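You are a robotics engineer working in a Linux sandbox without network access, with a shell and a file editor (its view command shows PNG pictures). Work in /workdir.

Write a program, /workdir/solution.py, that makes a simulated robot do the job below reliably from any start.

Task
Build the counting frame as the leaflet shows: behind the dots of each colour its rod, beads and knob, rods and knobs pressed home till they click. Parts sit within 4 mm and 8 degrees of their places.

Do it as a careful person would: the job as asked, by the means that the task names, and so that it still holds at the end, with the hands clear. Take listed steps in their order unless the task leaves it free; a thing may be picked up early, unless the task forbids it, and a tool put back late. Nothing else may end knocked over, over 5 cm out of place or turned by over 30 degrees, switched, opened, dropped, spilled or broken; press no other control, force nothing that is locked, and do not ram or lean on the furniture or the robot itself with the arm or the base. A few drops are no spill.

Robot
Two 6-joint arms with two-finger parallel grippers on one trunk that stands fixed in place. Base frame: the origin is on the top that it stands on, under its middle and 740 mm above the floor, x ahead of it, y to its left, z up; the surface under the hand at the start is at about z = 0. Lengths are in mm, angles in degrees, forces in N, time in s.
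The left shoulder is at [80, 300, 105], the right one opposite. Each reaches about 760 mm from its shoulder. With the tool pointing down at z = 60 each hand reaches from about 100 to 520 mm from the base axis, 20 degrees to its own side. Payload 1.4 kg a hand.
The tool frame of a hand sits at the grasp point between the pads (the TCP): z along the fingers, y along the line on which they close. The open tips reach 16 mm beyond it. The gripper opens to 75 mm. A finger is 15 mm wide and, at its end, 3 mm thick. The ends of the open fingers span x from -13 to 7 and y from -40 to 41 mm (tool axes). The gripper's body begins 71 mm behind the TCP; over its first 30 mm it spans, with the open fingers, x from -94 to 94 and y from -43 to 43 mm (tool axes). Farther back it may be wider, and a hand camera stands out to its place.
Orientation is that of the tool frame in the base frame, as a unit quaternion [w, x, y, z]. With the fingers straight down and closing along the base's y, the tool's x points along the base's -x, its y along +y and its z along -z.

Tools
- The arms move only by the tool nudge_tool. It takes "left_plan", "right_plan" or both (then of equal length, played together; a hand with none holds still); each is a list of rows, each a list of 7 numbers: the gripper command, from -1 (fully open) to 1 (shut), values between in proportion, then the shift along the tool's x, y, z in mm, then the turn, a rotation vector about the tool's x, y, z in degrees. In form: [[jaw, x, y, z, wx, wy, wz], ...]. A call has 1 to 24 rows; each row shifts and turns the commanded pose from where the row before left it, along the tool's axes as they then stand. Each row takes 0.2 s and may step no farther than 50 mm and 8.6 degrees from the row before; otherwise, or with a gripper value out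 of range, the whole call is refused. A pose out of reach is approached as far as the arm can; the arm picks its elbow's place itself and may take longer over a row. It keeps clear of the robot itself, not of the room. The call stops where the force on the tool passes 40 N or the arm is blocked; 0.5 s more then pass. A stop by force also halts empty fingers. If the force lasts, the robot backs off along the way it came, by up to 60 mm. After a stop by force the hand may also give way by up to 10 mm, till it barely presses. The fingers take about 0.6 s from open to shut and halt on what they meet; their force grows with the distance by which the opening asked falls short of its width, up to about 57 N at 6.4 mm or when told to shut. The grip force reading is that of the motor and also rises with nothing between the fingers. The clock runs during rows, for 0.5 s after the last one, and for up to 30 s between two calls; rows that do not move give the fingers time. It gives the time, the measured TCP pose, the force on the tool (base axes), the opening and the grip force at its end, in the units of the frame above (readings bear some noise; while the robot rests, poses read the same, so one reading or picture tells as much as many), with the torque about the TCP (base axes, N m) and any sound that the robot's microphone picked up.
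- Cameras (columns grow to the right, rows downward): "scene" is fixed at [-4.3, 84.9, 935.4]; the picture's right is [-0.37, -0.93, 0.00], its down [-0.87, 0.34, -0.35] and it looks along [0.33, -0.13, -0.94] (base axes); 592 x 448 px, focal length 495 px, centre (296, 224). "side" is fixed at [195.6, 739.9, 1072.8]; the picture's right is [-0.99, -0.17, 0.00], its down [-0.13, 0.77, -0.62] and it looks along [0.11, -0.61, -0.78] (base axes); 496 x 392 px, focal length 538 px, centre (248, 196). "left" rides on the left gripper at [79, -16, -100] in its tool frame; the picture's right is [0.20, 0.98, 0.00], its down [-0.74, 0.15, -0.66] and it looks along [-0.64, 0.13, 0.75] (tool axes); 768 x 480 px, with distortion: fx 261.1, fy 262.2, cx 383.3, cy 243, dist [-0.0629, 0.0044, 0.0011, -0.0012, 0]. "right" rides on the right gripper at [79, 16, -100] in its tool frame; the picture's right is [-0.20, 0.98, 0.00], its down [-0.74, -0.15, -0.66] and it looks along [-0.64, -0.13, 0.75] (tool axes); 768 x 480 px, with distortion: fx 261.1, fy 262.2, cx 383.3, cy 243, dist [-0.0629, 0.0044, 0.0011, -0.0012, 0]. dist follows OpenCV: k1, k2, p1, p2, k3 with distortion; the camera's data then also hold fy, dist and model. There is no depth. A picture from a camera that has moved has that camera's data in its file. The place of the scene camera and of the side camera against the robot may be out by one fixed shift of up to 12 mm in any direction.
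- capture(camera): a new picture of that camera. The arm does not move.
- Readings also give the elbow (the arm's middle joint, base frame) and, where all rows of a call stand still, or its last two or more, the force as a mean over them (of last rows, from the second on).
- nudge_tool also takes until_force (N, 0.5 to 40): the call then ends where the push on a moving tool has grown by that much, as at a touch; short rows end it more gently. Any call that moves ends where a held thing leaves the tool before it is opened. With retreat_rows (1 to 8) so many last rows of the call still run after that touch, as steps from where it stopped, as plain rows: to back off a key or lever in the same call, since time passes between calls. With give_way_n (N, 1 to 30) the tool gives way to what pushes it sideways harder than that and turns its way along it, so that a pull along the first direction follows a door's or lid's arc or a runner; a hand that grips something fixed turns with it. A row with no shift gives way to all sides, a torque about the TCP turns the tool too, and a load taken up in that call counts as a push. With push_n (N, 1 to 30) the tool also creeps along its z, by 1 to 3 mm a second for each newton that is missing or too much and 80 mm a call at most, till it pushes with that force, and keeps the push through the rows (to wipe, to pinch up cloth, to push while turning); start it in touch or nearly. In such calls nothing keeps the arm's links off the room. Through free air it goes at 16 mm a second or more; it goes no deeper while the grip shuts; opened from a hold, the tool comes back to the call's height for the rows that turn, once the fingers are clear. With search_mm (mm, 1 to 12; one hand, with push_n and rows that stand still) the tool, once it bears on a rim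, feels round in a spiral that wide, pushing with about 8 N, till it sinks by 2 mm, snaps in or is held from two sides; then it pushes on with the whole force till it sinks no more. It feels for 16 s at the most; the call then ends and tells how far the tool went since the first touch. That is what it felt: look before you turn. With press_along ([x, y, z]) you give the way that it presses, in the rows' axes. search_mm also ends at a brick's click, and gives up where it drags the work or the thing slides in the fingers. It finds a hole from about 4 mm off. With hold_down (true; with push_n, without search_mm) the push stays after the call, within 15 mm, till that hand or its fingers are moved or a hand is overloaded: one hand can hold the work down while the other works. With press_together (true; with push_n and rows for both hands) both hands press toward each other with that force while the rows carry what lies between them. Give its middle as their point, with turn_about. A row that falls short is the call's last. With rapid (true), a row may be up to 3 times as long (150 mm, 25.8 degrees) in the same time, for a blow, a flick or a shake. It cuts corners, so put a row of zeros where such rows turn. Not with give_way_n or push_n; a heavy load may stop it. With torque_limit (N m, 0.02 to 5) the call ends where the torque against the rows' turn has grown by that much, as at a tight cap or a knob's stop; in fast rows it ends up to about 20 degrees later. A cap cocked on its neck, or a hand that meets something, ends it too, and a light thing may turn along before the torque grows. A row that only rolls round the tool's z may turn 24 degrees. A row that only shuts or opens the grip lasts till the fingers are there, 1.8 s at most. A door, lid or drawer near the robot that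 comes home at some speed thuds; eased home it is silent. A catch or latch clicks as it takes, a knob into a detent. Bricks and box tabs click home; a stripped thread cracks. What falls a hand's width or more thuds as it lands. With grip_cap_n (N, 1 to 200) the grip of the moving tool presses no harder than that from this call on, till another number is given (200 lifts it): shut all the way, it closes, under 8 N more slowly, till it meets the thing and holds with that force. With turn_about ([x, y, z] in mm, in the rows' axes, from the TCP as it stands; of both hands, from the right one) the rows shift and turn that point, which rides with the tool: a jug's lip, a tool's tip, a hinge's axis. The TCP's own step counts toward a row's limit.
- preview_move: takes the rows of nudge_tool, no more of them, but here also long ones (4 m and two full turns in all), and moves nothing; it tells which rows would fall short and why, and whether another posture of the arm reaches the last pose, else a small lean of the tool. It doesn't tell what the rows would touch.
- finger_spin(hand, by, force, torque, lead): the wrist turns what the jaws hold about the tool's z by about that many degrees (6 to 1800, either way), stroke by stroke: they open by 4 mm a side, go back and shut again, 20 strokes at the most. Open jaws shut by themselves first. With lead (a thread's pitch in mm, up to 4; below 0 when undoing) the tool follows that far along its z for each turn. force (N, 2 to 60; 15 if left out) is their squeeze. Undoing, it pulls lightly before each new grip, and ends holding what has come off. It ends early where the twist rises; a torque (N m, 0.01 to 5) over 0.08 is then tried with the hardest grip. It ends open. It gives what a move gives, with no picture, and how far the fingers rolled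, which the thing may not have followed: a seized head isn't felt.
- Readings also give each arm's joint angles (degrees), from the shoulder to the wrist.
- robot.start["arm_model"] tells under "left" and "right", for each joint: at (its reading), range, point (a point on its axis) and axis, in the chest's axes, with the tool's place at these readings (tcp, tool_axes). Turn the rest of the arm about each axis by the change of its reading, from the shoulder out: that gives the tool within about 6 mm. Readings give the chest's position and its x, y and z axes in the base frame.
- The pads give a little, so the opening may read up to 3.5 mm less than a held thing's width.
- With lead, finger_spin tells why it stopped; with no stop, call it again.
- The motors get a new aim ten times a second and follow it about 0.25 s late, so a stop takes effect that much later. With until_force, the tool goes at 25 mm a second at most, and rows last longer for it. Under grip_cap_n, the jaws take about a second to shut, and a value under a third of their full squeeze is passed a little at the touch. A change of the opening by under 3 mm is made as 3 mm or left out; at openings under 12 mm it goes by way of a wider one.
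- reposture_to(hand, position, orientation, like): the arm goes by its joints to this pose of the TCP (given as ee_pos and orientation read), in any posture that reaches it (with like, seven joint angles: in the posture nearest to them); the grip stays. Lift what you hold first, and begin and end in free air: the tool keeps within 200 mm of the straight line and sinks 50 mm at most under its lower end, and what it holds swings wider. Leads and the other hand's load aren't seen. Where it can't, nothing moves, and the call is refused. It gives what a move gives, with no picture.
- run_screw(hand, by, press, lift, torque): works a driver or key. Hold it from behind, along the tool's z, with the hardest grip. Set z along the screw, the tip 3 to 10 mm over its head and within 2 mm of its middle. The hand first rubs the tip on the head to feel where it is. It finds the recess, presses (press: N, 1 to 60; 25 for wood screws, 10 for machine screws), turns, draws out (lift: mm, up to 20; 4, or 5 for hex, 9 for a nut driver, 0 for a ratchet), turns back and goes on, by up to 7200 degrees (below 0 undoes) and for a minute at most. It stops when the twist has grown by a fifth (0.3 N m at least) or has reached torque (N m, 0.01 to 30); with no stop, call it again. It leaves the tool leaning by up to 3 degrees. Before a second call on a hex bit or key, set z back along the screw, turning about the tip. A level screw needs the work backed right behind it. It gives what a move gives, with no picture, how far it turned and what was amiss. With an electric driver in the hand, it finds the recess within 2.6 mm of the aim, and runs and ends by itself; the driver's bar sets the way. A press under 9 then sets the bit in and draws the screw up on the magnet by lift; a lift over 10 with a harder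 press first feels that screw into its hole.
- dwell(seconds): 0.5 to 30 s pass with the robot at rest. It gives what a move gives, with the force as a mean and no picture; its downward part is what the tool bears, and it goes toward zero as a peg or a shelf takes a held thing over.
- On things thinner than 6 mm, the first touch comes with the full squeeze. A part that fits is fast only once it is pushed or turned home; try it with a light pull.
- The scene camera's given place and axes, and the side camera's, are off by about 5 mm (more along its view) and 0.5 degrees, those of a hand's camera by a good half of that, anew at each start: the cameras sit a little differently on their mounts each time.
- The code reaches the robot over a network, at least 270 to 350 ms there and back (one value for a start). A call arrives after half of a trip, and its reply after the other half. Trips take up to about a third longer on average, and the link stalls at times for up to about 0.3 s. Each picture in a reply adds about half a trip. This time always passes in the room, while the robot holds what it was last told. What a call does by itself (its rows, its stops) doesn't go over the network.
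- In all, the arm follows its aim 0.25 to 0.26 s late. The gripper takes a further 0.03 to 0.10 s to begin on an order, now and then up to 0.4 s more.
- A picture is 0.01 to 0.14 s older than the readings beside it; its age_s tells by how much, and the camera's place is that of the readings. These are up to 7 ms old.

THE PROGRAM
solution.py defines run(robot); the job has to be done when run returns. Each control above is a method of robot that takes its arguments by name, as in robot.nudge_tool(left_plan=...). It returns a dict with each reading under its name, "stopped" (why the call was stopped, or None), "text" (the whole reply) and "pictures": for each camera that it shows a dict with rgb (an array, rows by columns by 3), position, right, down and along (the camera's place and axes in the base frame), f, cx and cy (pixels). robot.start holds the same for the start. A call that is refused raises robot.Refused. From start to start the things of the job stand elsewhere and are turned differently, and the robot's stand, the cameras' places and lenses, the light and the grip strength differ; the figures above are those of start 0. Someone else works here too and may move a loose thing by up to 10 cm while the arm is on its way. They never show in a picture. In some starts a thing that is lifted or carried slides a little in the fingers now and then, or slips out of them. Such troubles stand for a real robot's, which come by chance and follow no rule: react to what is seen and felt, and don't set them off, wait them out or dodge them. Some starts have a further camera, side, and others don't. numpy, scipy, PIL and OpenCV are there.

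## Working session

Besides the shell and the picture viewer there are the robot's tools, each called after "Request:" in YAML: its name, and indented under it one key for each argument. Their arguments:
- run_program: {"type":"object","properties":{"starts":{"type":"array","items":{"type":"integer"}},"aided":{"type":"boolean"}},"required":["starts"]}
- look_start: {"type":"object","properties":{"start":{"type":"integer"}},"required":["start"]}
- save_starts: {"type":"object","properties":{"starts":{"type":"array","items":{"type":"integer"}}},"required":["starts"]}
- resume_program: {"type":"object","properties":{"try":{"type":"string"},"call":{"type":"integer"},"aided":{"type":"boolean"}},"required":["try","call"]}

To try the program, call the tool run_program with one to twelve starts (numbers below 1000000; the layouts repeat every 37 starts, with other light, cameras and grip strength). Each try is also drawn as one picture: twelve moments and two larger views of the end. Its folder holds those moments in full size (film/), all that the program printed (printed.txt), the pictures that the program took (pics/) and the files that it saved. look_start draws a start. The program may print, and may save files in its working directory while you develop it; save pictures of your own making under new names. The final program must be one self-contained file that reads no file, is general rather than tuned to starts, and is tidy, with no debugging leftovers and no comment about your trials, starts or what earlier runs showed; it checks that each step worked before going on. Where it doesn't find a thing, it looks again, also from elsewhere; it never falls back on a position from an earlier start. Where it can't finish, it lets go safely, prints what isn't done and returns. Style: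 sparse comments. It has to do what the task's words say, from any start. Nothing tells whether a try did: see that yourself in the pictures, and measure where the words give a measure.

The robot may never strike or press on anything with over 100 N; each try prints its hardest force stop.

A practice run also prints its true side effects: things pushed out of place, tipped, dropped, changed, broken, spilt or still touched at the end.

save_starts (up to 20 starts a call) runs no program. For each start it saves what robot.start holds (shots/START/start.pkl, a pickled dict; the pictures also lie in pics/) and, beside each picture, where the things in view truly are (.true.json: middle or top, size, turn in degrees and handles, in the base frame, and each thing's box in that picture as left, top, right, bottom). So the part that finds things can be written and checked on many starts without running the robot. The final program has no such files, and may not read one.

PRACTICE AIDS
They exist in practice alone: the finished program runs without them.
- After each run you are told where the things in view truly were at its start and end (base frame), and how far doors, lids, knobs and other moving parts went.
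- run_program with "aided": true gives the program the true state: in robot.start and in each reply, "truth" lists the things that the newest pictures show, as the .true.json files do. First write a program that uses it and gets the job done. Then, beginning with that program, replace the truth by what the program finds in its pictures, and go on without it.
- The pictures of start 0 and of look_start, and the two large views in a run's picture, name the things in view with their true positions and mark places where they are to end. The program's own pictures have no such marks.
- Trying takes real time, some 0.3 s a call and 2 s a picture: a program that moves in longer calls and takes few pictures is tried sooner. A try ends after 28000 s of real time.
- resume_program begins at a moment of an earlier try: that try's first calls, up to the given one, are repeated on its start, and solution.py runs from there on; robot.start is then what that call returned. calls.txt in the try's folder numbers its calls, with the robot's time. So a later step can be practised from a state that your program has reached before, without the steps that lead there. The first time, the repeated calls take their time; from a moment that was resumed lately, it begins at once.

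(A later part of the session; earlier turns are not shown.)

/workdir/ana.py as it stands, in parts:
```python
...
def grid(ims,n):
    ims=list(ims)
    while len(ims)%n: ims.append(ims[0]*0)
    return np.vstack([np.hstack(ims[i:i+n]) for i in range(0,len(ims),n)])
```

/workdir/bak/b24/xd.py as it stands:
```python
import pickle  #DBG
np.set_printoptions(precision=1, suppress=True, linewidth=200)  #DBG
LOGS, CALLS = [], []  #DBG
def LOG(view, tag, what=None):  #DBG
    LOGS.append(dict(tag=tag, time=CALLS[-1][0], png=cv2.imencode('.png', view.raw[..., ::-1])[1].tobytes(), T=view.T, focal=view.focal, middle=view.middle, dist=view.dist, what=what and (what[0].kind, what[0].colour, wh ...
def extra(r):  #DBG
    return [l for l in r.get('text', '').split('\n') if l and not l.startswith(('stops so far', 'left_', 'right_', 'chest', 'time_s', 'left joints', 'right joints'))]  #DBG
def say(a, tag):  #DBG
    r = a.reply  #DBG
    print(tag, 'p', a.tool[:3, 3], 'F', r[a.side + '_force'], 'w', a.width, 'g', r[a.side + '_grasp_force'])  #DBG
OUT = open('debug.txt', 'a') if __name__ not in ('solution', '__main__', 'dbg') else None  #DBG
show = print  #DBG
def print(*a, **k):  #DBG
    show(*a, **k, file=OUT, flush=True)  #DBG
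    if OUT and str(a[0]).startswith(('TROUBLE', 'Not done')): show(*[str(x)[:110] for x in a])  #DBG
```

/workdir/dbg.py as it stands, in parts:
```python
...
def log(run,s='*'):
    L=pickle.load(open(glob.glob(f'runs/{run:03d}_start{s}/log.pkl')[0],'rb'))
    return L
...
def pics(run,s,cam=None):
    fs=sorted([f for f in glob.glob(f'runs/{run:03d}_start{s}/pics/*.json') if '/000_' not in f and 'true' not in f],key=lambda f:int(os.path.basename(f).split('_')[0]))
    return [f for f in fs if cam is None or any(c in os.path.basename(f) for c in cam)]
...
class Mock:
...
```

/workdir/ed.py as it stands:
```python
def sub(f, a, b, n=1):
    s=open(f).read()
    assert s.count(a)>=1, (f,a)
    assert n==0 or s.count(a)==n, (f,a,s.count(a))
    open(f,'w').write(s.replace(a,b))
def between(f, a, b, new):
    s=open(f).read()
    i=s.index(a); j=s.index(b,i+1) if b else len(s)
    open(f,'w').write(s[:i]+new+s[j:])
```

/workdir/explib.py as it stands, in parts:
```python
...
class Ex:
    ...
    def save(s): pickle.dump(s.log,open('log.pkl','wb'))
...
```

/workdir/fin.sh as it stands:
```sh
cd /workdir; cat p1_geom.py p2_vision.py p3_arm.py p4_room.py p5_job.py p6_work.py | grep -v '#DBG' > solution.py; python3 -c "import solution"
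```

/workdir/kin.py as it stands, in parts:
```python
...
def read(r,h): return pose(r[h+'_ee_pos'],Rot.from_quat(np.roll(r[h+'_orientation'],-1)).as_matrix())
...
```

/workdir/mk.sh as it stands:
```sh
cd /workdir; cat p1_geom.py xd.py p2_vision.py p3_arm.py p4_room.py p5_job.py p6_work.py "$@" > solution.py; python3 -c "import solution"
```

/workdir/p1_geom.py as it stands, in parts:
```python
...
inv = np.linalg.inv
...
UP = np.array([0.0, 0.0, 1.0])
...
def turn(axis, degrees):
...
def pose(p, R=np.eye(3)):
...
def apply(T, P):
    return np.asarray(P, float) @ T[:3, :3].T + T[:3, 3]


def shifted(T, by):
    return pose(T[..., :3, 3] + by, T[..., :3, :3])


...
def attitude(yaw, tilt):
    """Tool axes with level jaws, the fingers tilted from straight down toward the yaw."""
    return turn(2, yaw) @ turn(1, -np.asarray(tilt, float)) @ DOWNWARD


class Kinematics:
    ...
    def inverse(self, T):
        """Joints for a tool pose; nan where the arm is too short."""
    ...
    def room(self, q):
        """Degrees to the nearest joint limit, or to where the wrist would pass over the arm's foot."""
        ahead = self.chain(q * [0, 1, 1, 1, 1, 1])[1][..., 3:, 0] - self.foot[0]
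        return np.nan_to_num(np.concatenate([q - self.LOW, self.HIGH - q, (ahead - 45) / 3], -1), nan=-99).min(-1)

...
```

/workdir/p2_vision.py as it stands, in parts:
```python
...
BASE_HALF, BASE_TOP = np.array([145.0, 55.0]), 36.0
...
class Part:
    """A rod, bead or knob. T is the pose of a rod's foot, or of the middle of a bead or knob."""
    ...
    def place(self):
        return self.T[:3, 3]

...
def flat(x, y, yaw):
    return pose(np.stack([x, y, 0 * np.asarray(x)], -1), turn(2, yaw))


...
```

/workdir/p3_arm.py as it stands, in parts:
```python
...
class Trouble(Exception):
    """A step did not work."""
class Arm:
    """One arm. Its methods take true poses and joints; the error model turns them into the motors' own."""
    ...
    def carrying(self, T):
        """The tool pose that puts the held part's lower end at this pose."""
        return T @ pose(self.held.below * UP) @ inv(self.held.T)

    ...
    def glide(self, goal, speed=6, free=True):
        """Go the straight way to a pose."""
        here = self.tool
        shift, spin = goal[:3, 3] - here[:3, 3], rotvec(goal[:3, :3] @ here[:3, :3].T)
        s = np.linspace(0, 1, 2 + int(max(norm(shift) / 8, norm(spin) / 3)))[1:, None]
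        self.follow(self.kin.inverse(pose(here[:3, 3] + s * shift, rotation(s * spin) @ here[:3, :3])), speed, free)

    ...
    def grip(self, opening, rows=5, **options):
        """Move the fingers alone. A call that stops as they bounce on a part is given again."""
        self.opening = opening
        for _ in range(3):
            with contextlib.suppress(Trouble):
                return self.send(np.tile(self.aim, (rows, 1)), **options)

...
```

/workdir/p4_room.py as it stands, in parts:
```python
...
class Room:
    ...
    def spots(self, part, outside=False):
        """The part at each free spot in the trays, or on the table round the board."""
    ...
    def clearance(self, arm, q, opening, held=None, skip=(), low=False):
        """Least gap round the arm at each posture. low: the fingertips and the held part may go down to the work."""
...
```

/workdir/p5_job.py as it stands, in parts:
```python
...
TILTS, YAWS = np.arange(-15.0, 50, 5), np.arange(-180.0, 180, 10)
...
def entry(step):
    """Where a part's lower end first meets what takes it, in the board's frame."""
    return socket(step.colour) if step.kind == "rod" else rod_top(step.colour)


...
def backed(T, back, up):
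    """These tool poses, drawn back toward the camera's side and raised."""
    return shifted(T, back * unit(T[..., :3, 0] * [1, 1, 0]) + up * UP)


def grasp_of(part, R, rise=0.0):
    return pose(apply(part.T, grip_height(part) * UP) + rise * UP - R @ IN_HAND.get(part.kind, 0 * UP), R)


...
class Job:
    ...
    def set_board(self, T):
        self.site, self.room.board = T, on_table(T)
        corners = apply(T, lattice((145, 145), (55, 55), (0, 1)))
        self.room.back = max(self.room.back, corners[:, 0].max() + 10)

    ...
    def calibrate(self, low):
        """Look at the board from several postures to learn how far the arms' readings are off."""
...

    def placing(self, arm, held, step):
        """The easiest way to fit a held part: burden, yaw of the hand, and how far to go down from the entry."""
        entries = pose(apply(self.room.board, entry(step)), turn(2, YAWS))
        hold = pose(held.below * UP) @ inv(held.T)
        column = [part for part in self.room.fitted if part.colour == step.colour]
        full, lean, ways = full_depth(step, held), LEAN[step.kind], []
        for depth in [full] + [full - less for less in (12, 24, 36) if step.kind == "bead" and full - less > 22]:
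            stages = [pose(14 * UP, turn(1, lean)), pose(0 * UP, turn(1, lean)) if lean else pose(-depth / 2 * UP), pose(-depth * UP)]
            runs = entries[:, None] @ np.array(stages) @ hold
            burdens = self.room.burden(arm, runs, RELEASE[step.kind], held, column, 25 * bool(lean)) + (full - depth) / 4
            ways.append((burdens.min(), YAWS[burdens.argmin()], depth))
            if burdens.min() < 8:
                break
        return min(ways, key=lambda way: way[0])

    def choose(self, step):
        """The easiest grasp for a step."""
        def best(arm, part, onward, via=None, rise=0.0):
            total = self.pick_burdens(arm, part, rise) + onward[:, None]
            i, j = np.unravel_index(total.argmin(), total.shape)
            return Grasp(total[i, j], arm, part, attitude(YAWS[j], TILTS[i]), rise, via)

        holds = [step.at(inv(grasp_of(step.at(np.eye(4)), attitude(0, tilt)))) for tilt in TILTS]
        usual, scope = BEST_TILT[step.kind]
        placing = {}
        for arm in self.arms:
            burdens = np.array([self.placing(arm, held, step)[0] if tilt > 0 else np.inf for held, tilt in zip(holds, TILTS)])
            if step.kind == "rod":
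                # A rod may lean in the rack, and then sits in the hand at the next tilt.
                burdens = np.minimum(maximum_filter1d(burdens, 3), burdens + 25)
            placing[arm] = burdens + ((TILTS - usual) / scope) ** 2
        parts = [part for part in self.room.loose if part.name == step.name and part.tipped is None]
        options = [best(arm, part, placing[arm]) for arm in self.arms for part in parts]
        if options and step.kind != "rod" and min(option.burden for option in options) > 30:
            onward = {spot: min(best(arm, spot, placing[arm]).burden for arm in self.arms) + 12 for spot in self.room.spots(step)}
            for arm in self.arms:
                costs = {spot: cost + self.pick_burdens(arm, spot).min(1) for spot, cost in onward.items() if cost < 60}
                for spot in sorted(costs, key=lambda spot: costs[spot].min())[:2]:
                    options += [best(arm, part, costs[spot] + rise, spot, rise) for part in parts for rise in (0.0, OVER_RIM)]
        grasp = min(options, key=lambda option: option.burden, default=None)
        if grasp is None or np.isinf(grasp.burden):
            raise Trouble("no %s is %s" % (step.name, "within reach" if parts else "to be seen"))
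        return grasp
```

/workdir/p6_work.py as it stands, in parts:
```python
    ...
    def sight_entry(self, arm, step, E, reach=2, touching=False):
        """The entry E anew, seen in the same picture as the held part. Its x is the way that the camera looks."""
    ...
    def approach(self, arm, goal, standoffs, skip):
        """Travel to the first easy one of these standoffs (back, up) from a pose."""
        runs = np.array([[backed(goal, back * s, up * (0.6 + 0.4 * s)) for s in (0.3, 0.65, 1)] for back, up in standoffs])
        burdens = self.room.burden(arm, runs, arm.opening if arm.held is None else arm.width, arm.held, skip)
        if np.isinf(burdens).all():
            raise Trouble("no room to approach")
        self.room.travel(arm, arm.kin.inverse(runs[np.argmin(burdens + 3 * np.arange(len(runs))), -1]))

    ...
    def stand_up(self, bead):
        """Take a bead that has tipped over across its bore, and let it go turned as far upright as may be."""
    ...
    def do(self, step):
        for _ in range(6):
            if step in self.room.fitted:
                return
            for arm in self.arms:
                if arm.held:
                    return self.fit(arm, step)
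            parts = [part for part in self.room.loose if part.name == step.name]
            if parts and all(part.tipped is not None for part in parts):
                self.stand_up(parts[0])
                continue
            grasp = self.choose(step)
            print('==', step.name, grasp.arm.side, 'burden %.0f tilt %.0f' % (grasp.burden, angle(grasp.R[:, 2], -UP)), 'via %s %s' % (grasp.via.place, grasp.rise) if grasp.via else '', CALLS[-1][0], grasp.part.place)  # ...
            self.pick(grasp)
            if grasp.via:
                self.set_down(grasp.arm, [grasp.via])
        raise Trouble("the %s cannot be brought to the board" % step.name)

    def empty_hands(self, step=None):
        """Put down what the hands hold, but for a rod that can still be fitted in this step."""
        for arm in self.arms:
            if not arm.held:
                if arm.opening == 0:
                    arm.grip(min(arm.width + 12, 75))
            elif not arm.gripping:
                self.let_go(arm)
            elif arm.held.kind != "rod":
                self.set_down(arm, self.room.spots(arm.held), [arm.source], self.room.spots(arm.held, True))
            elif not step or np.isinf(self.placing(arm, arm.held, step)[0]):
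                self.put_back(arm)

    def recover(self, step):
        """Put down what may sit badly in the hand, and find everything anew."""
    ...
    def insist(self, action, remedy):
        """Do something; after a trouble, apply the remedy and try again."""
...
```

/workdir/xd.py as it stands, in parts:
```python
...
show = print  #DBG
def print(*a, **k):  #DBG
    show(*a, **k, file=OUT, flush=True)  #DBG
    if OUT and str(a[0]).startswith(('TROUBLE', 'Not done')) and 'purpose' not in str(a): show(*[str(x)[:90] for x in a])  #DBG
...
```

```bash
cd /workdir && sh mk.sh && cat > t83.py <<'E'
from dbg import *
import sys
def job(x,y,yaw,k):
    j=Job(Mock(0)); r=j.room
    r.floor=24.; r.back=515.; r.right=min(-430,y-400); r.left=900
    j.set_board(flat(x,y,yaw)); r.fitted=j.steps[:k]
    for a in j.arms: a.read=Arm.PARK.copy(); a.aim=a.read.copy()
    return j
def best(j,part,opening,tilts,rise):
    out=[]
    for arm in j.arms:
        g=grasp_of(part,attitude(YAWS,tilts[:,None]),rise).reshape(-1,4,4)
        runs=np.stack([backed(g,10,50),shifted(g,30*UP),g],1)
        q=arm.kin.inverse(runs); able=arm.room(q).min(1)>2.5
        if able.any():
            gap=j.room.clearance(arm,q[able].reshape(-1,6),opening,None,[part],True).reshape(-1,3).min(1)
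            out.append(gap.max())
    return max(out,default=-99)
for name,(x,y,yaw,k),p in [('41',(365,-227,-175,4),(450,-201)),('41e',(365,-227,-175,4),(443,-196)),('52',(244,-105,-172,9),(240,-86)),('52e',(244,-105,-172,9),(239,-78)),('57',(345,-37,132,9),(307,26)),('57e',(345,-37,132,9),(295,28))]:
    j=job(x,y,yaw,k); part=Part('bead','red',pose([*p,53.])); j.room.loose=[part]
    show(name,apply(inv(j.room.board),part.place),[round(float(best(j,part,o,t,r)),1) for o,t,r in [(57,TILTS,0),(57,TILTS,13),(52,TILTS,0),(57,np.arange(50.,85,5),0),(57,np.arange(-45.,-15,5),0)]])
E
python3 t83.py
```

```text
41 [-86.94 -18.49  53.  ] [14.8, 15.6, 16.2, 10.0, 16.3]
41e [-80.41 -24.08  53.  ] [12.2, 13.9, 14.5, 12.3, 13.6]
52 [  1.32 -19.37  53.  ] [-6.6, -4.6, -5.8, -6.9, -10.0]
52e [  1.19 -27.43  53.  ] [1.3, 3.1, 1.9, 1.0, -5.4]
57 [ 72.25 -13.92  53.  ] [-6.1, -5.3, -6.0, -1.4, -3.0]
57e [81.76 -6.34 53.  ] [-4.9, -3.0, -4.3, -3.8, -3.4]
```

```bash
cd /workdir && cat > t84.py <<'E'
from dbg import *
L=log(59,41)
fs=pics(59,41)
ns=[int(os.path.basename(f).split('_')[0]) for f in fs]
idx=[i for i,f in enumerate(fs) if 'scene' in f]
show([os.path.basename(f)[:-5] for f in fs[-22:]])
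ims=[cv2.resize(cv2.imread(f[:-4]+'png'),(512,320),interpolation=cv2.INTER_AREA) for f in fs[-6:]]
cv2.imwrite('ends.png',grid(ims,3))
E
python3 t84.py
```

```text
['511_right', '517_left', '522_left', '525_left', '529_right', '531_right', '534_right', '538_scene', '539_scene', '540_side', '543_left', '546_left', '548_left', '553_right', '556_right', '560_right', '565_left', '568_left', '570_left', '575_right', '578_right', '581_right']
```

View /workdir/ends.png

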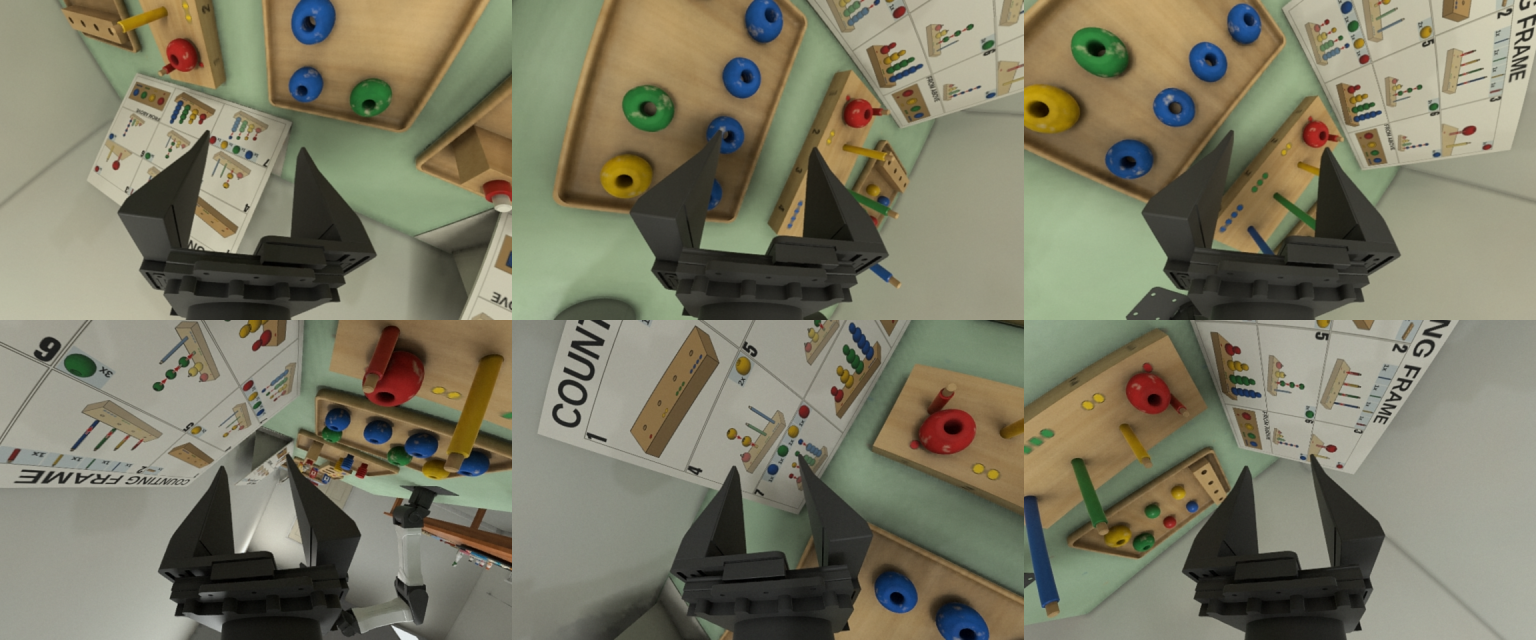

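```bash
cd /workdir && python3 - <<'E'
from ed import *
sub('p6_work.py','self.room.spots(arm.held), [arm.source], self.room.spots(arm.held, True))','self.room.spots(arm.held), self.room.spots(arm.held, True), [arm.source])',1)
sub('p5_job.py','    def placing(self, arm, held, step):','    def placing(self, arm, held, step, skip=()):',1)
sub('p5_job.py','''        column = [part for part in self.room.fitted if part.colour == step.colour]
        full, lean''','''        column = [part for part in self.room.fitted if part.colour == step.colour] + list(skip)
        full, lean''',1)
sub('p5_job.py','''    def choose(self, step):
        """The easiest grasp for a step."""
''','''    def choose(self, step, parts):
        """The easiest grasp of one of these parts for a step."""
''',1)
sub('p5_job.py','''            burdens = np.array([self.placing(arm, held, step)[0] if tilt > 0 else np.inf for held, tilt in zip(holds, TILTS)])
''','''            burdens = np.array([self.placing(arm, held, step, parts)[0] if tilt > 0 else np.inf for held, tilt in zip(holds, TILTS)])
''',1)
sub('p5_job.py','''        parts = [part for part in self.room.loose if part.name == step.name and part.tipped is None]
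''','',1)
sub('p6_work.py','''            parts = [part for part in self.room.loose if part.name == step.name]
            if parts and all(part.tipped is not None for part in parts):
                self.stand_up(parts[0])
                continue
            grasp = self.choose(step)
''','''            # A part that has fallen on the board is in the way, and comes first.
            parts = [part for part in self.room.loose if part.name == step.name]
            parts = [part for part in parts if part.place[2] > BASE_TOP] or parts
            upright = [part for part in parts if part.tipped is None]
            if parts and not upright:
                self.stand_up(parts[0])
                continue
            grasp = self.choose(step, upright)
''',1)
E
grep -n "choose(" p*.py t*.py | cut -c1-120
cat > x56.py <<'E'

RNG = np.random.default_rng()
_fit = Job.fit
def fit(self, arm, step):
    k = self.steps.index(step)
    if k in (4, 5, 7, 8, 10) and not getattr(step, 'tested', 0):
        step.tested = 1
        burden, yaw, depth = self.placing(arm, arm.held, step)
        E = pose(apply(self.room.board, entry(step)), turn(2, yaw))
        self.approach(arm, arm.carrying(E), [(55, 30), (30, 26), (0, 24), (0, 16), (0, 11)], [])
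        E = self.sight_entry(arm, step, E, 5)
        a = RNG.uniform(0, 2 * np.pi); off = RNG.uniform(12, 26) * np.array([np.cos(a), np.sin(a), 0])
        arm.glide(arm.carrying(E @ pose(off + 8 * UP)))
        print('DROP', step.name, off)
        arm.grip(56)
        raise Trouble('dropped on purpose')
    return _fit(self, arm, step)
Job.fit = fit
def build(self):
    self.insist(self.fold_arms, lambda: None)
    self.insist(self.find_site, lambda: None)
    self.insist(self.survey, self.find_board)
    self.insist(lambda: self.calibrate(True), self.find_board)
    for step in self.steps[:11]:
        self.insist(lambda: self.do(step), lambda: self.recover(step))
Job.build = build
E
sh mk.sh x56.py; mkdir -p bak/b59; cp p*.py bak/b59
```

```text
p5_job.py:270:    def choose(self, step, parts):
p6_work.py:393:            grasp = self.choose(step, upright)
t6.py:31:            o=J.choose(st);p=o.part
```

Request:
run_program:
  starts: [41,57,44,58]
  aided: true

```text
start 41: the program ran to its end; ended at 2133 s after 810 calls; force stops 0; side effects: none; picture: runs/060_start41/film.png
truly, at the start (base frame, mm): counting frame base middle [365.0, -227.0, 18.0], turned -175.0 degrees; red dough bead middle [376.0, 59.0, 22.0], turned 99.0 degrees; yellow dough bead middle [232.0, -420.0, 22.0], turned 134.0 degrees; yellow dough bead middle [232.0, 34.0, 22.0], turned -73.0 degrees; green dough bead middle [305.0, 43.0, 22.0], turned -167.0 degrees; green dough bead middle [451.0, 68.0, 22.0], turned -26.0 degrees; green dough bead middle [231.0, -499.0, 22.0], turned 103.0 degrees; blue dough bead middle [241.0, -48.0, 22.0], turned -120.0 degrees; blue dough bead middle [318.0, -39.0, 22.0], turned 21.0 degrees; blue dough bead middle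 [460.0, -13.0, 22.0], turned 162.0 degrees; blue dough bead middle [387.0, -24.0, 22.0], turned -57.0 degrees; red rod middle [440.0, -497.0, 43.0], turned -93.0 degrees; red knob middle [303.0, -505.0, 20.0], turned -93.0 degrees; yellow rod middle [446.0, -401.0, 60.0], turned -93.0 degrees; yellow knob middle [374.0, -429.0, 20.0], turned -93.0 degrees; green rod middle [438.0, -545.0, 77.0], turned -93.0 degrees
truly, at the end (base frame, mm): counting frame base middle [365.0, -227.0, 18.0], turned -175.0 degrees; red dough bead middle [469.0, -226.0, 53.0], turned -55.0 degrees; yellow dough bead middle [400.0, -231.0, 87.0], turned -14.0 degrees; yellow dough bead middle [399.0, -231.0, 53.0], turned -109.0 degrees; green dough bead middle [331.0, -238.0, 53.0], turned 124.0 degrees; green dough bead middle [331.0, -236.0, 121.0], turned -59.0 degrees; green dough bead middle [331.0, -237.0, 87.0], turned -51.0 degrees; blue dough bead middle [263.0, -28.0, 22.0], turned -120.0 degrees; blue dough bead middle [318.0, -39.0, 22.0], turned 21.0 degrees; blue dough bead middle [260.0, -242.0, 53.0], turned 155.0 degrees; blue dough bead middle [242.0, -325.0, 17.0], turned 131.0 degrees; red rod middle [470.0, -226.0, 52.0], turned -71.0 degrees; red knob middle [302.0, -505.0, 20.0], turned -93.0 degrees; yellow rod middle [400.0, -232.0, 69.0], turned -84.0 degrees; yellow knob middle [374.0, -429.0, 20.0], turned -93.0 degrees; green rod middle [330.0, -237.0, 86.0], turned -33.0 degrees
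TROUBLE something keeps the fingers from the yellow bead 1179.6 108
Not done: blue bead, blue bead, blue bead, red knob, yellow knob, green knob, blue knob

start 57: the program ran to its end; ended at 3850 s after 1322 calls; force stops 0; side effects: none; picture: runs/060_start57/film.png
truly, at the start (base frame, mm): counting frame base middle [345.0, -37.0, 18.0], turned 132.0 degrees; red dough bead middle [397.0, 280.0, 22.0], turned 93.0 degrees; yellow dough bead middle [267.0, -272.0, 22.0], turned 134.0 degrees; yellow dough bead middle [251.0, 271.0, 22.0], turned -79.0 degrees; green dough bead middle [325.0, 273.0, 22.0], turned -173.0 degrees; green dough bead middle [472.0, 282.0, 22.0], turned -32.0 degrees; green dough bead middle [266.0, -351.0, 22.0], turned 103.0 degrees; blue dough bead middle [251.0, 189.0, 22.0], turned -126.0 degrees; blue dough bead middle [329.0, 190.0, 22.0], turned 15.0 degrees; blue dough bead middle [473.0, 200.0, 22.0], turned 156.0 degrees; blue dough bead middle [400.0, 197.0, 22.0], turned -63.0 degrees; red rod middle [476.0, -348.0, 43.0], turned -93.0 degrees; red knob middle [338.0, -356.0, 20.0], turned -93.0 degrees; yellow rod middle [481.0, -252.0, 60.0], turned -93.0 degrees; yellow knob middle [409.0, -280.0, 20.0], turned -93.0 degrees; green rod middle [473.0, -396.0, 77.0], turned -93.0 degrees
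truly, at the end (base frame, mm): counting frame base middle [345.0, -37.0, 18.0], turned 132.0 degrees; red dough bead middle [409.0, -121.0, 53.0], turned 145.0 degrees; yellow dough bead middle [363.0, -68.0, 53.0], turned -137.0 degrees; yellow dough bead middle [363.0, -69.0, 87.0], turned -140.0 degrees; green dough bead middle [317.0, -16.0, 53.0], turned 164.0 degrees; green dough bead middle [-32.0, -178.0, 17.0], turned -46.0 degrees; green dough bead middle [317.0, -15.0, 87.0], turned 165.0 degrees; blue dough bead middle [251.0, 189.0, 22.0], turned -126.0 degrees; blue dough bead middle [329.0, 190.0, 22.0], turned 15.0 degrees; blue dough bead middle [473.0, 200.0, 22.0], turned 156.0 degrees; blue dough bead middle [400.0, 197.0, 22.0], turned -63.0 degrees; red rod middle [409.0, -120.0, 52.0], turned -49.0 degrees; red knob middle [338.0, -356.0, 20.0], turned -93.0 degrees; yellow rod middle [363.0, -68.0, 69.0], turned -62.0 degrees; yellow knob middle [409.0, -280.0, 20.0], turned -93.0 degrees; green rod middle [316.0, -16.0, 86.0], turned 17.0 degrees
TROUBLE the red rod is not where it was 559.2 39
TROUBLE something keeps the fingers from the red bead 914.9 83
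TROUBLE no green bead is to be seen 2363.0 260
TROUBLE no green bead is to be seen 2606.3 289
TROUBLE no green bead is to be seen 2850.9 318
TROUBLE no green bead is to be seen 3078.7 347
TROUBLE no green bead is to be seen 3327.5 376
TROUBLE no green bead is to be seen 3564.6 405
TROUBLE no green bead is to be seen 3836.9 434
Not done: green bead, blue bead, blue bead, blue bead, blue bead, red knob, yellow knob, g

start 44: the program ran to its end; ended at 2435 s after 884 calls; force stops 0; side effects: none; picture: runs/060_start44/film.png
truly, at the start (base frame, mm): counting frame base middle [251.0, -28.0, 18.0], turned 38.0 degrees; red dough bead middle [396.0, 293.0, 22.0], turned 92.0 degrees; yellow dough bead middle [228.0, -251.0, 22.0], turned 139.0 degrees; yellow dough bead middle [250.0, 287.0, 22.0], turned -80.0 degrees; green dough bead middle [324.0, 287.0, 22.0], turned -174.0 degrees; green dough bead middle [471.0, 293.0, 22.0], turned -33.0 degrees; green dough bead middle [235.0, -329.0, 22.0], turned 108.0 degrees; blue dough bead middle [248.0, 204.0, 22.0], turned -127.0 degrees; blue dough bead middle [327.0, 204.0, 22.0], turned 14.0 degrees; blue dough bead middle [471.0, 212.0, 22.0], turned 155.0 degrees; blue dough bead middle [397.0, 211.0, 22.0], turned -64.0 degrees; red rod middle [443.0, -306.0, 43.0], turned -88.0 degrees; red knob middle [307.0, -328.0, 20.0], turned -88.0 degrees; yellow rod middle [439.0, -210.0, 60.0], turned -88.0 degrees; yellow knob middle [370.0, -245.0, 20.0], turned -88.0 degrees; green rod middle [445.0, -354.0, 77.0], turned -88.0 degrees
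truly, at the end (base frame, mm): counting frame base middle [251.0, -28.0, 18.0], turned 38.0 degrees; red dough bead middle [165.0, -87.0, 53.0], turned -154.0 degrees; yellow dough bead middle [219.0, -46.0, 53.0], turned -92.0 degrees; yellow dough bead middle [218.0, -45.0, 87.0], turned 37.0 degrees; green dough bead middle [275.0, -1.0, 53.0], turned 126.0 degrees; green dough bead middle [274.0, 0.0, 87.0], turned -158.0 degrees; green dough bead middle [274.0, -1.0, 121.0], turned -124.0 degrees; blue dough bead middle [248.0, 204.0, 22.0], turned -127.0 degrees; blue dough bead middle [446.0, -63.0, 17.0], turned -93.0 degrees; blue dough bead middle [329.0, 42.0, 53.0], turned 116.0 degrees; blue dough bead middle [397.0, 211.0, 22.0], turned -64.0 degrees; red rod middle [164.0, -88.0, 52.0], turned -46.0 degrees; red knob middle [307.0, -327.0, 20.0], turned -88.0 degrees; yellow rod middle [219.0, -44.0, 69.0], turned -138.0 degrees; yellow knob middle [370.0, -245.0, 20.0], turned -88.0 degrees; green rod middle [274.0, -1.0, 86.0], turned -39.0 degrees
TROUBLE the left arm was stopped: stopped in row 10 (left hand): the held thing left the tool; the 1501.0 143
Not done: blue bead, blue bead, blue bead, red knob, yellow knob, green knob, blue knob

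start 58: the program ran to its end; ended at 2296 s after 762 calls; force stops 0; side effects: none; picture: runs/060_start58/film.png
truly, at the start (base frame, mm): counting frame base middle [252.0, -271.0, 18.0], turned -91.0 degrees; red dough bead middle [307.0, 44.0, 22.0], turned 90.0 degrees; yellow dough bead middle [152.0, -522.0, 22.0], turned 133.0 degrees; yellow dough bead middle [160.0, 43.0, 22.0], turned -82.0 degrees; green dough bead middle [234.0, 41.0, 22.0], turned -176.0 degrees; green dough bead middle [382.0, 41.0, 22.0], turned -35.0 degrees; green dough bead middle [151.0, -601.0, 22.0], turned 102.0 degrees; blue dough bead middle [156.0, -39.0, 22.0], turned -129.0 degrees; blue dough bead middle [234.0, -42.0, 22.0], turned 12.0 degrees; blue dough bead middle [378.0, -40.0, 22.0], turned 153.0 degrees; blue dough bead middle [305.0, -39.0, 22.0], turned -66.0 degrees; red rod middle [360.0, -601.0, 43.0], turned -94.0 degrees; red knob middle [222.0, -607.0, 20.0], turned -94.0 degrees; yellow rod middle [367.0, -505.0, 60.0], turned -94.0 degrees; yellow knob middle [295.0, -532.0, 20.0], turned -94.0 degrees; green rod middle [357.0, -649.0, 77.0], turned -94.0 degrees
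truly, at the end (base frame, mm): counting frame base middle [252.0, -271.0, 18.0], turned -91.0 degrees; red dough bead middle [260.0, -166.0, 53.0], turned 19.0 degrees; yellow dough bead middle [126.0, -235.0, 17.0], turned 82.0 degrees; yellow dough bead middle [260.0, -235.0, 53.0], turned -14.0 degrees; green dough bead middle [234.0, 41.0, 22.0], turned -176.0 degrees; green dough bead middle [382.0, 41.0, 22.0], turned -35.0 degrees; green dough bead middle [151.0, -601.0, 22.0], turned 102.0 degrees; blue dough bead middle [156.0, -39.0, 22.0], turned -129.0 degrees; blue dough bead middle [234.0, -42.0, 22.0], turned 12.0 degrees; blue dough bead middle [378.0, -40.0, 22.0], turned 153.0 degrees; blue dough bead middle [305.0, -39.0, 22.0], turned -66.0 degrees; red rod middle [260.0, -166.0, 52.0], turned -35.0 degrees; red knob middle [222.0, -608.0, 20.0], turned -94.0 degrees; yellow rod middle [259.0, -236.0, 69.0], turned -35.0 degrees; yellow knob middle [295.0, -532.0, 20.0], turned -94.0 degrees; green rod middle [258.0, -306.0, 86.0], turned -34.0 degrees
TROUBLE no red bead is to be seen 935.7 81
TROUBLE the left arm fell short 1531.3 135
TROUBLE the left arm fell short 1629.0 146
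TROUBLE the left arm fell short 1724.8 157
TROUBLE the left arm fell short 1904.2 168
TROUBLE the left arm fell short 2073.1 179
TROUBLE the left arm fell short 2184.1 190
TROUBLE the left arm fell short 2286.9 201
Not done: yellow bead, green bead, green bead, green bead, blue bead, blue bead, blue bead
```

```bash
cd /workdir; grep -c DROP runs/060_start*/debug.txt; grep -n -B7 "^TROUBLE the left arm fell" runs/060_start58/debug.txt | cut -c1-260 | grep -v "mouths\|stock" | head -34; grep -v '#DBG' p3_arm.py | sed -n '78,83p;132,183p'
```

```text
runs/060_start41/debug.txt:5
runs/060_start44/debug.txt:5
runs/060_start57/debug.txt:4
runs/060_start58/debug.txt:2
171-  peg [ 0.3 -0.2 -0. ] 9.0 9.0
172-  thread [-0.1 -1.2 -9.4]
173-  down [ 0.3  0.1 -0.1] p [ 268.8 -231.    62.4] F [3.0, 0.5, 1.3] w 38.9 g 2.6
174-  painted yellow bead 0.99
175-== yellow bead left burden 42 tilt 35 via [168.8  47.4  22. ] 13.0 1505.0 [ 138.7 -229.5   22. ]
176-  seen [-2.  -2.1 -2.6] 1.0 1.0 
177-   !! 1530.3 ["left hand out of reach, approached as far as the arm can: row 8 (row 8: the arm would meet the robot's body; short by 6.0 mm and 0.0 degrees)"]
178:TROUBLE the left arm fell short 1531.3 135
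179-Trying again: the left arm fell short
180-  board 121.0 198.0 [ 4.1  1.7 -1.6 -0.2  0.8 -0.8]
183-== yellow bead left burden 53 tilt 35 via [168.8  47.4  22. ] 0.0 1598.1 [ 137.4 -234.4   22. ]
184-  seen [-0.4  2.6 -2.9] 1.0 1.0 
185-   !! 1628.0 ["left hand out of reach, approached as far as the arm can: row 6 (row 6: the arm would meet the robot's body; short by 7.0 mm and 0.0 degrees)"]
186:TROUBLE the left arm fell short 1629.0 146
187-Trying again: the left arm fell short
188-  board 121.0 198.0 [ 4.   1.6 -1.4 -0.2  0.7 -0.8]
191-== yellow bead left burden 83 tilt 35 via [168.8  47.4  22. ] 0.0 1694.5 [ 137.9 -235.1   22. ]
192-  seen [-1.1  3.4 -2.7] 1.0 1.0 
193-   !! 1723.8 ["left hand out of reach, approached as far as the arm can: row 7 (row 7: the arm would meet the robot's body; short by 8.0 mm and 0.0 degrees)"]
194:TROUBLE the left arm fell short 1724.8 157
--
200-  closer yellow bead [ 141.4 -226.3   22. ] [('y', 2.5, None)]
202-  closer yellow bead [ 141.4 -226.3   22. ] [('y', 5.1, None)]
203-== yellow bead left burden 73 tilt 35 via [168.8  47.4  22. ] 13.0 1877.8 [ 138.2 -230.4   22. ]
204-  seen [-1.7 -1.5 -2.2] 1.0 1.0 
205-   !! 1903.1 ["left hand out of reach, approached as far as the arm can: row 8 (row 8: the arm would meet the robot's body; short by 4.0 mm and 0.0 degrees)"]
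206:TROUBLE the left arm fell short 1904.2 168
--
212-  closer yellow bead [ 144.4 -216.6   22. ] [('y', 2.3, None)]
214-  closer yellow bead [ 144.4 -216.6   22. ] [('y', 4.4, None)]
215-== yellow bead left burden 105 tilt 35 via [168.8  47.4  22. ] 13.0 2049.9 [ 135.6 -230.7   22. ]
216-  seen [ 0.9 -1.3 -2.3] 1.0 1.0 
217-   !! 2072.0 ["left hand out of reach, approached as far as the arm can: row 7 (row 7: the arm would meet the robot's body; short by 3.0 mm and 0.0 degrees)"]
218:TROUBLE the left arm fell short 2073.1 179
    def as_read(self, q):
        return q - self.bend(q - self.bend(q))

    def room(self, q):
        return self.kin.room(q - self.errors[:6])

    def reset_aim(self):
        self.aim = self.read.copy()
        with contextlib.suppress(self.robot.Refused):
            self.take_readings(self.robot.reposture_to(
                hand=self.side, position=list(self.reply[self.side + "_ee_pos"]),
                orientation=list(self.reply[self.side + "_orientation"]),
                like=list(self.reply[self.side + "_joint angles"])))

    def rows_along(self, path, speed):
        """Joints row by row, eased at both ends."""
        path = np.vstack([self.joints, path])
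        if np.isnan(path).any():
            raise Trouble("the %s arm cannot reach there" % self.side)
        T = self.kin.forward(path)
        turned = norm(rotvec(T[:-1, :3, :3].transpose(0, 2, 1) @ T[1:, :3, :3]), axis=1)
        lengths = np.max([norm(np.diff(T[:, :3, 3], axis=0), axis=1), 5.5 * turned,
                          5.5 * abs(np.diff(path, axis=0)).max(1)], 0)
        way = np.r_[0, np.cumsum(lengths + 1e-6)]
        steps = [min(1.5, speed)]
        while 2 * sum(steps) < way[-1]:
            steps.append(min(steps[-1] * 1.5 + 1, speed))
        marks = np.cumsum(steps + steps[::-1]) * way[-1] / (2 * sum(steps))
        return np.stack([np.interp(marks, way, joint) for joint in path.T], 1)

    def led(self, rows):
        """Aims for these rows, each joint led by as much as friction and backlash hold it back, and its last way."""
        rows, rest, aims = self.as_read(rows), self.read + self.play, []
        lags = self.friction(rows) + self.BACKLASH
        lead, way = np.clip(self.aim - rest, -lags[0], lags[0]), np.zeros(6)
        for q, following, lag in zip(rows, np.vstack([rows[1:], rows[-1]]), lags):
            going = abs(following - rest) > 0.06
            way = np.where(going, np.sign(following - rest), way)
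            lead = np.where(going, way * lag, lead)
            rest = np.where(going, q, rest)
            aims.append(rest + lead)
        return np.array(aims), way

    def follow(self, path, speed=30, free=True):
        """Go along a joint path. free: it ends in free air."""
        aims, way = self.led(self.rows_along(path, speed))
        self.send(aims)
        if free:
            self.reckon(way)

    def reckon(self, way):
        """In free air a joint trails its aim by its friction alone, which corrects the reckoning of both."""
        friction = self.friction(self.read)
        surplus = (self.aim - self.read - way * friction) * abs(way)
        lag = self.aim - self.read - surplus + 0.3 * np.clip(surplus, -1, 1)
        self.aim = self.read + np.clip(lag, -1.3 * friction - 0.05, 1.3 * friction + 0.05)
        self.stickiness = np.clip(self.stickiness + 0.15 * way * np.clip(surplus, -1, 1), 0.65, 1.5)
```

```bash
cd /workdir && sh fin.sh && python3 lint.py && ls runs/056_start40/pics/*.png | sed 's/.*\///;s/.png//' | awk -F_ '$1>=300 && $1<=420' | tr '\n' ' '; ls runs/056_start40/film; grep -c . runs/056_start40/calls.txt; sed -n '286,296p;322,331p' runs/056_start40/calls.txt | tr '\n' ';'
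```

```text
unused globals ['run']
unused finger_outline 311 {'eye'}
unused lambda 1344 {'p'}
attrs never read set()
1816 print("Trying again:", trouble)
1839 print("Not done: " + ", ".join(missing) if missing else "The counting frame is built.")
1847 print("Giving up:", trouble)
301_left 305_left 307_left 309_left 317_left 321_left 324_left 326_left 328_left 333_left 336_left 338_left 346_scene 347_scene 348_side 350_left 353_left 355_left 359_right 361_right 365_right 371_left 373_left 375_left 383_scene 384_scene 385_side 388_left 391_left 393_left 397_right 400_right 404_right 407_right 409_right 411_right 415_right 419_right 00_0s.png
01_49s.png
02_105s.png
03_173s.png
04_324s.png
05_506s.png
06_777s.png
07_877s.png
08_992s.png
09_1230s.png
10_1521s.png
11_1867s.png
731
286 800.4 s nudge_tool;287 800.6 s capture;288 805.0 s nudge_tool;289 809.0 s nudge_tool;290 809.3 s capture;291 812.4 s nudge_tool;292 812.7 s capture;293 814.7 s nudge_tool;294 815.7 s reposture_to;295 819.7 s nudge_tool;296 822.9 s nudge_tool;322 909.2 s nudge_tool;323 909.5 s capture;324 912.2 s nudge_tool;325 912.5 s capture;326 915.1 s nudge_tool;327 915.4 s capture;328 916.6 s nudge_tool;329 917.7 s reposture_to;330 924.2 s nudge_tool;331 929.0 s nudge_tool;
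```

```bash
cd /workdir && python3 - <<'E'
from PIL import Image, ImageDraw
import glob
out=Image.new('RGB',(1536,640))
for i,n in enumerate([333,336,338,371,373,375]):
    f=glob.glob('runs/056_start40/pics/%03d_*.png'%n)[0]
    b=Image.open(f).resize((512,320)); ImageDraw.Draw(b).text((4,4),f.split('/')[-1],fill=(255,255,0))
    out.paste(b,(512*(i%3),320*(i//3)))
out.save('ends.png')
E
```

```text
(no output)
```

View /workdir/ends.png

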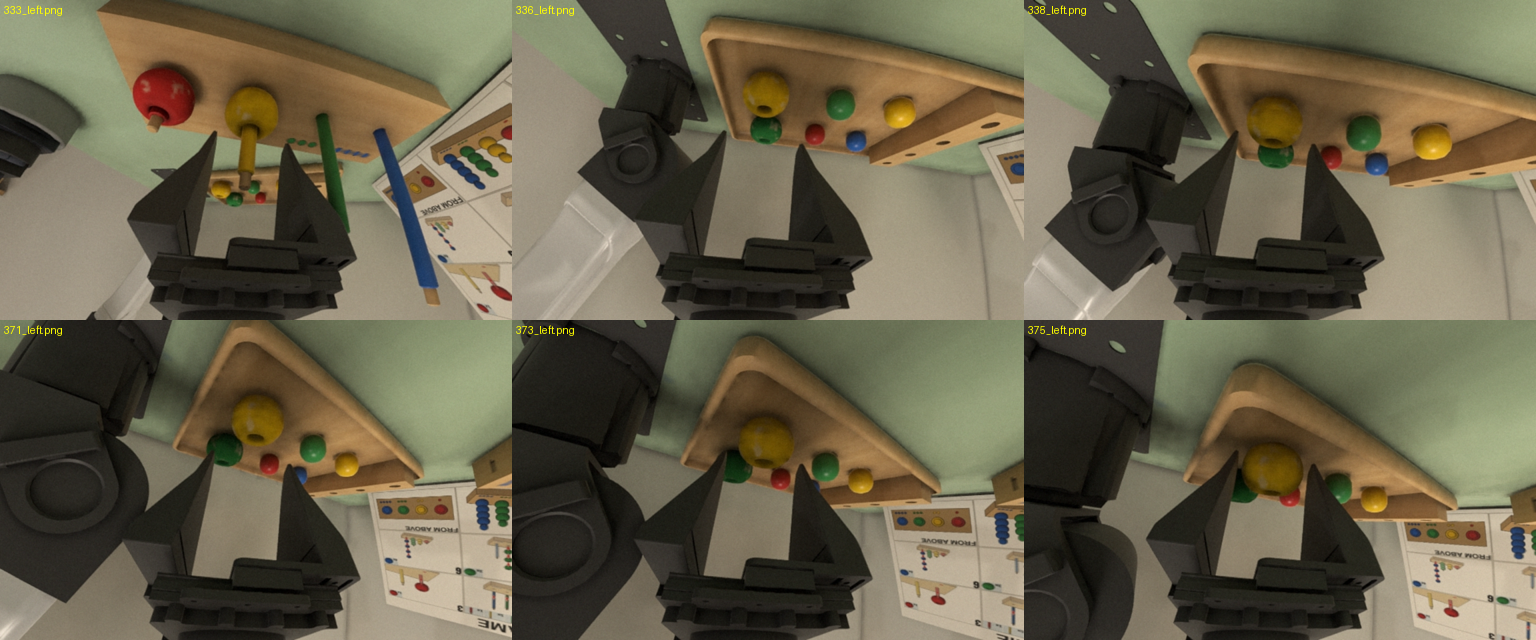

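```bash
cd /workdir && mkdir -p bak/b61 && cp p*.py xd.py solution.py bak/b61/ && diff bak/b55/solution.py solution.py | grep '^>' | cut -c1-150
```

```text
>         # The way that the bore of a bead runs, if it has tipped over, and how plainly its mouth has shown.
>         self.tipped, self.mouth = None, 0.0
>                     found.append((rating, part.at(pose([*fit.T[:2, 3], rest])), np.array([mouths, shapes])))
>     def spots(self, part, outside=False):
>         """The part at each free spot in the trays, or on the table round the board."""
>         places = [p + TRAY_FLOOR * UP for tray in self.trays for p in apply(tray, lattice((105, 35), (45, 45), (0, 1)))]
>         if outside:
>             things = [(self.board, BASE_HALF)] + [(tray, TRAY_HALF) for tray in self.trays]
>             places = [p for p in apply(self.board, lattice((210, 35), (210, 35), (0, 1))) if 120 < p[0] < self.back - 30
>                       and all(box_gap(abs(apply(inv(T), p)[:2]) - half) > 40 for T, half in things)]
>         return [part.at(pose(p + part.below * UP)) for p in places if norm(taken - p[:2], axis=1).min() > 58]
>         def search(views):
>             for view in views:
>                 sightings.extend(spot_parts(view.without(room.built()), room.board, bool(room.fitted)))
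>             self.take_stock(sightings)
> 
>             search(views)
>         # A bead whose bore has not shown plainly may lie on its side.
>         doubtful = [part for part in room.loose if room.fitted and part.kind == "bead" and part.mouth < 1]
>         for bead, arm in itertools.product(sorted(doubtful, key=lambda part: part.mouth)[:2], self.arms):
>             search(self.looks(arm, [bead.place], (170, 320), 0.55, 3))
>         for part, (mouths, shapes) in bores.items():
>             signs = mouths + shapes
>             part.mouth = mouths[signs.argmax()]
>     def placing(self, arm, held, step, skip=()):
>         column = [part for part in self.room.fitted if part.colour == step.colour] + list(skip)
>     def choose(self, step, parts):
>         """The easiest grasp of one of these parts for a step."""
>             burdens = np.array([self.placing(arm, held, step, parts)[0] if tilt > 0 else np.inf for held, tilt in zip(holds, TILTS)])
>             foot, spread = np.zeros(3), [3, 0.7, 3, 0.01, 0.01, 0.01]
>             outline = functools.partial(held_outline, held, arm.width)
>             fit = view.fit(outline, tool @ arm.taken, spread, start, (4, 3, 2), 0.15)
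>             if fit.share <= 0.3:
>                 start = view.best_of(outline, tool @ arm.taken @ pose(lattice((14, 1), (0, 1), (22, 1))))
>                 far = view.fit(outline, start, spread, None, (4, 3, 2), 0.15)
>                 if far.share > 0.5:
>                     fit, arm.taken = far, inv(tool) @ far.T
>         if part.kind != "rod" and norm(arm.held.place - origin) > 11:
>             arm.glide(shifted(arm.tool, part.place - arm.load.place), 4, False)
>             self.let_go(arm)
>             self.room.loose.append(part)
>             raise Trouble("the %s has slid to the fingertips" % part.name)
>     def set_down(self, arm, *choices):
>         """Stand the held part on the easiest spot of the first choice that has one; if it sits high in the hand, just over it."""
>         for spots, fall in itertools.product(filter(len, choices), (0, 6, 12, 20)):
>             # A part that has fallen on the board is in the way, and comes first.
>             parts = [part for part in parts if part.place[2] > BASE_TOP] or parts
>             upright = [part for part in parts if part.tipped is None]
>             if parts and not upright:
>             grasp = self.choose(step, upright)
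>                 self.set_down(arm, self.room.spots(arm.held), self.room.spots(arm.held, True), [arm.source])
```

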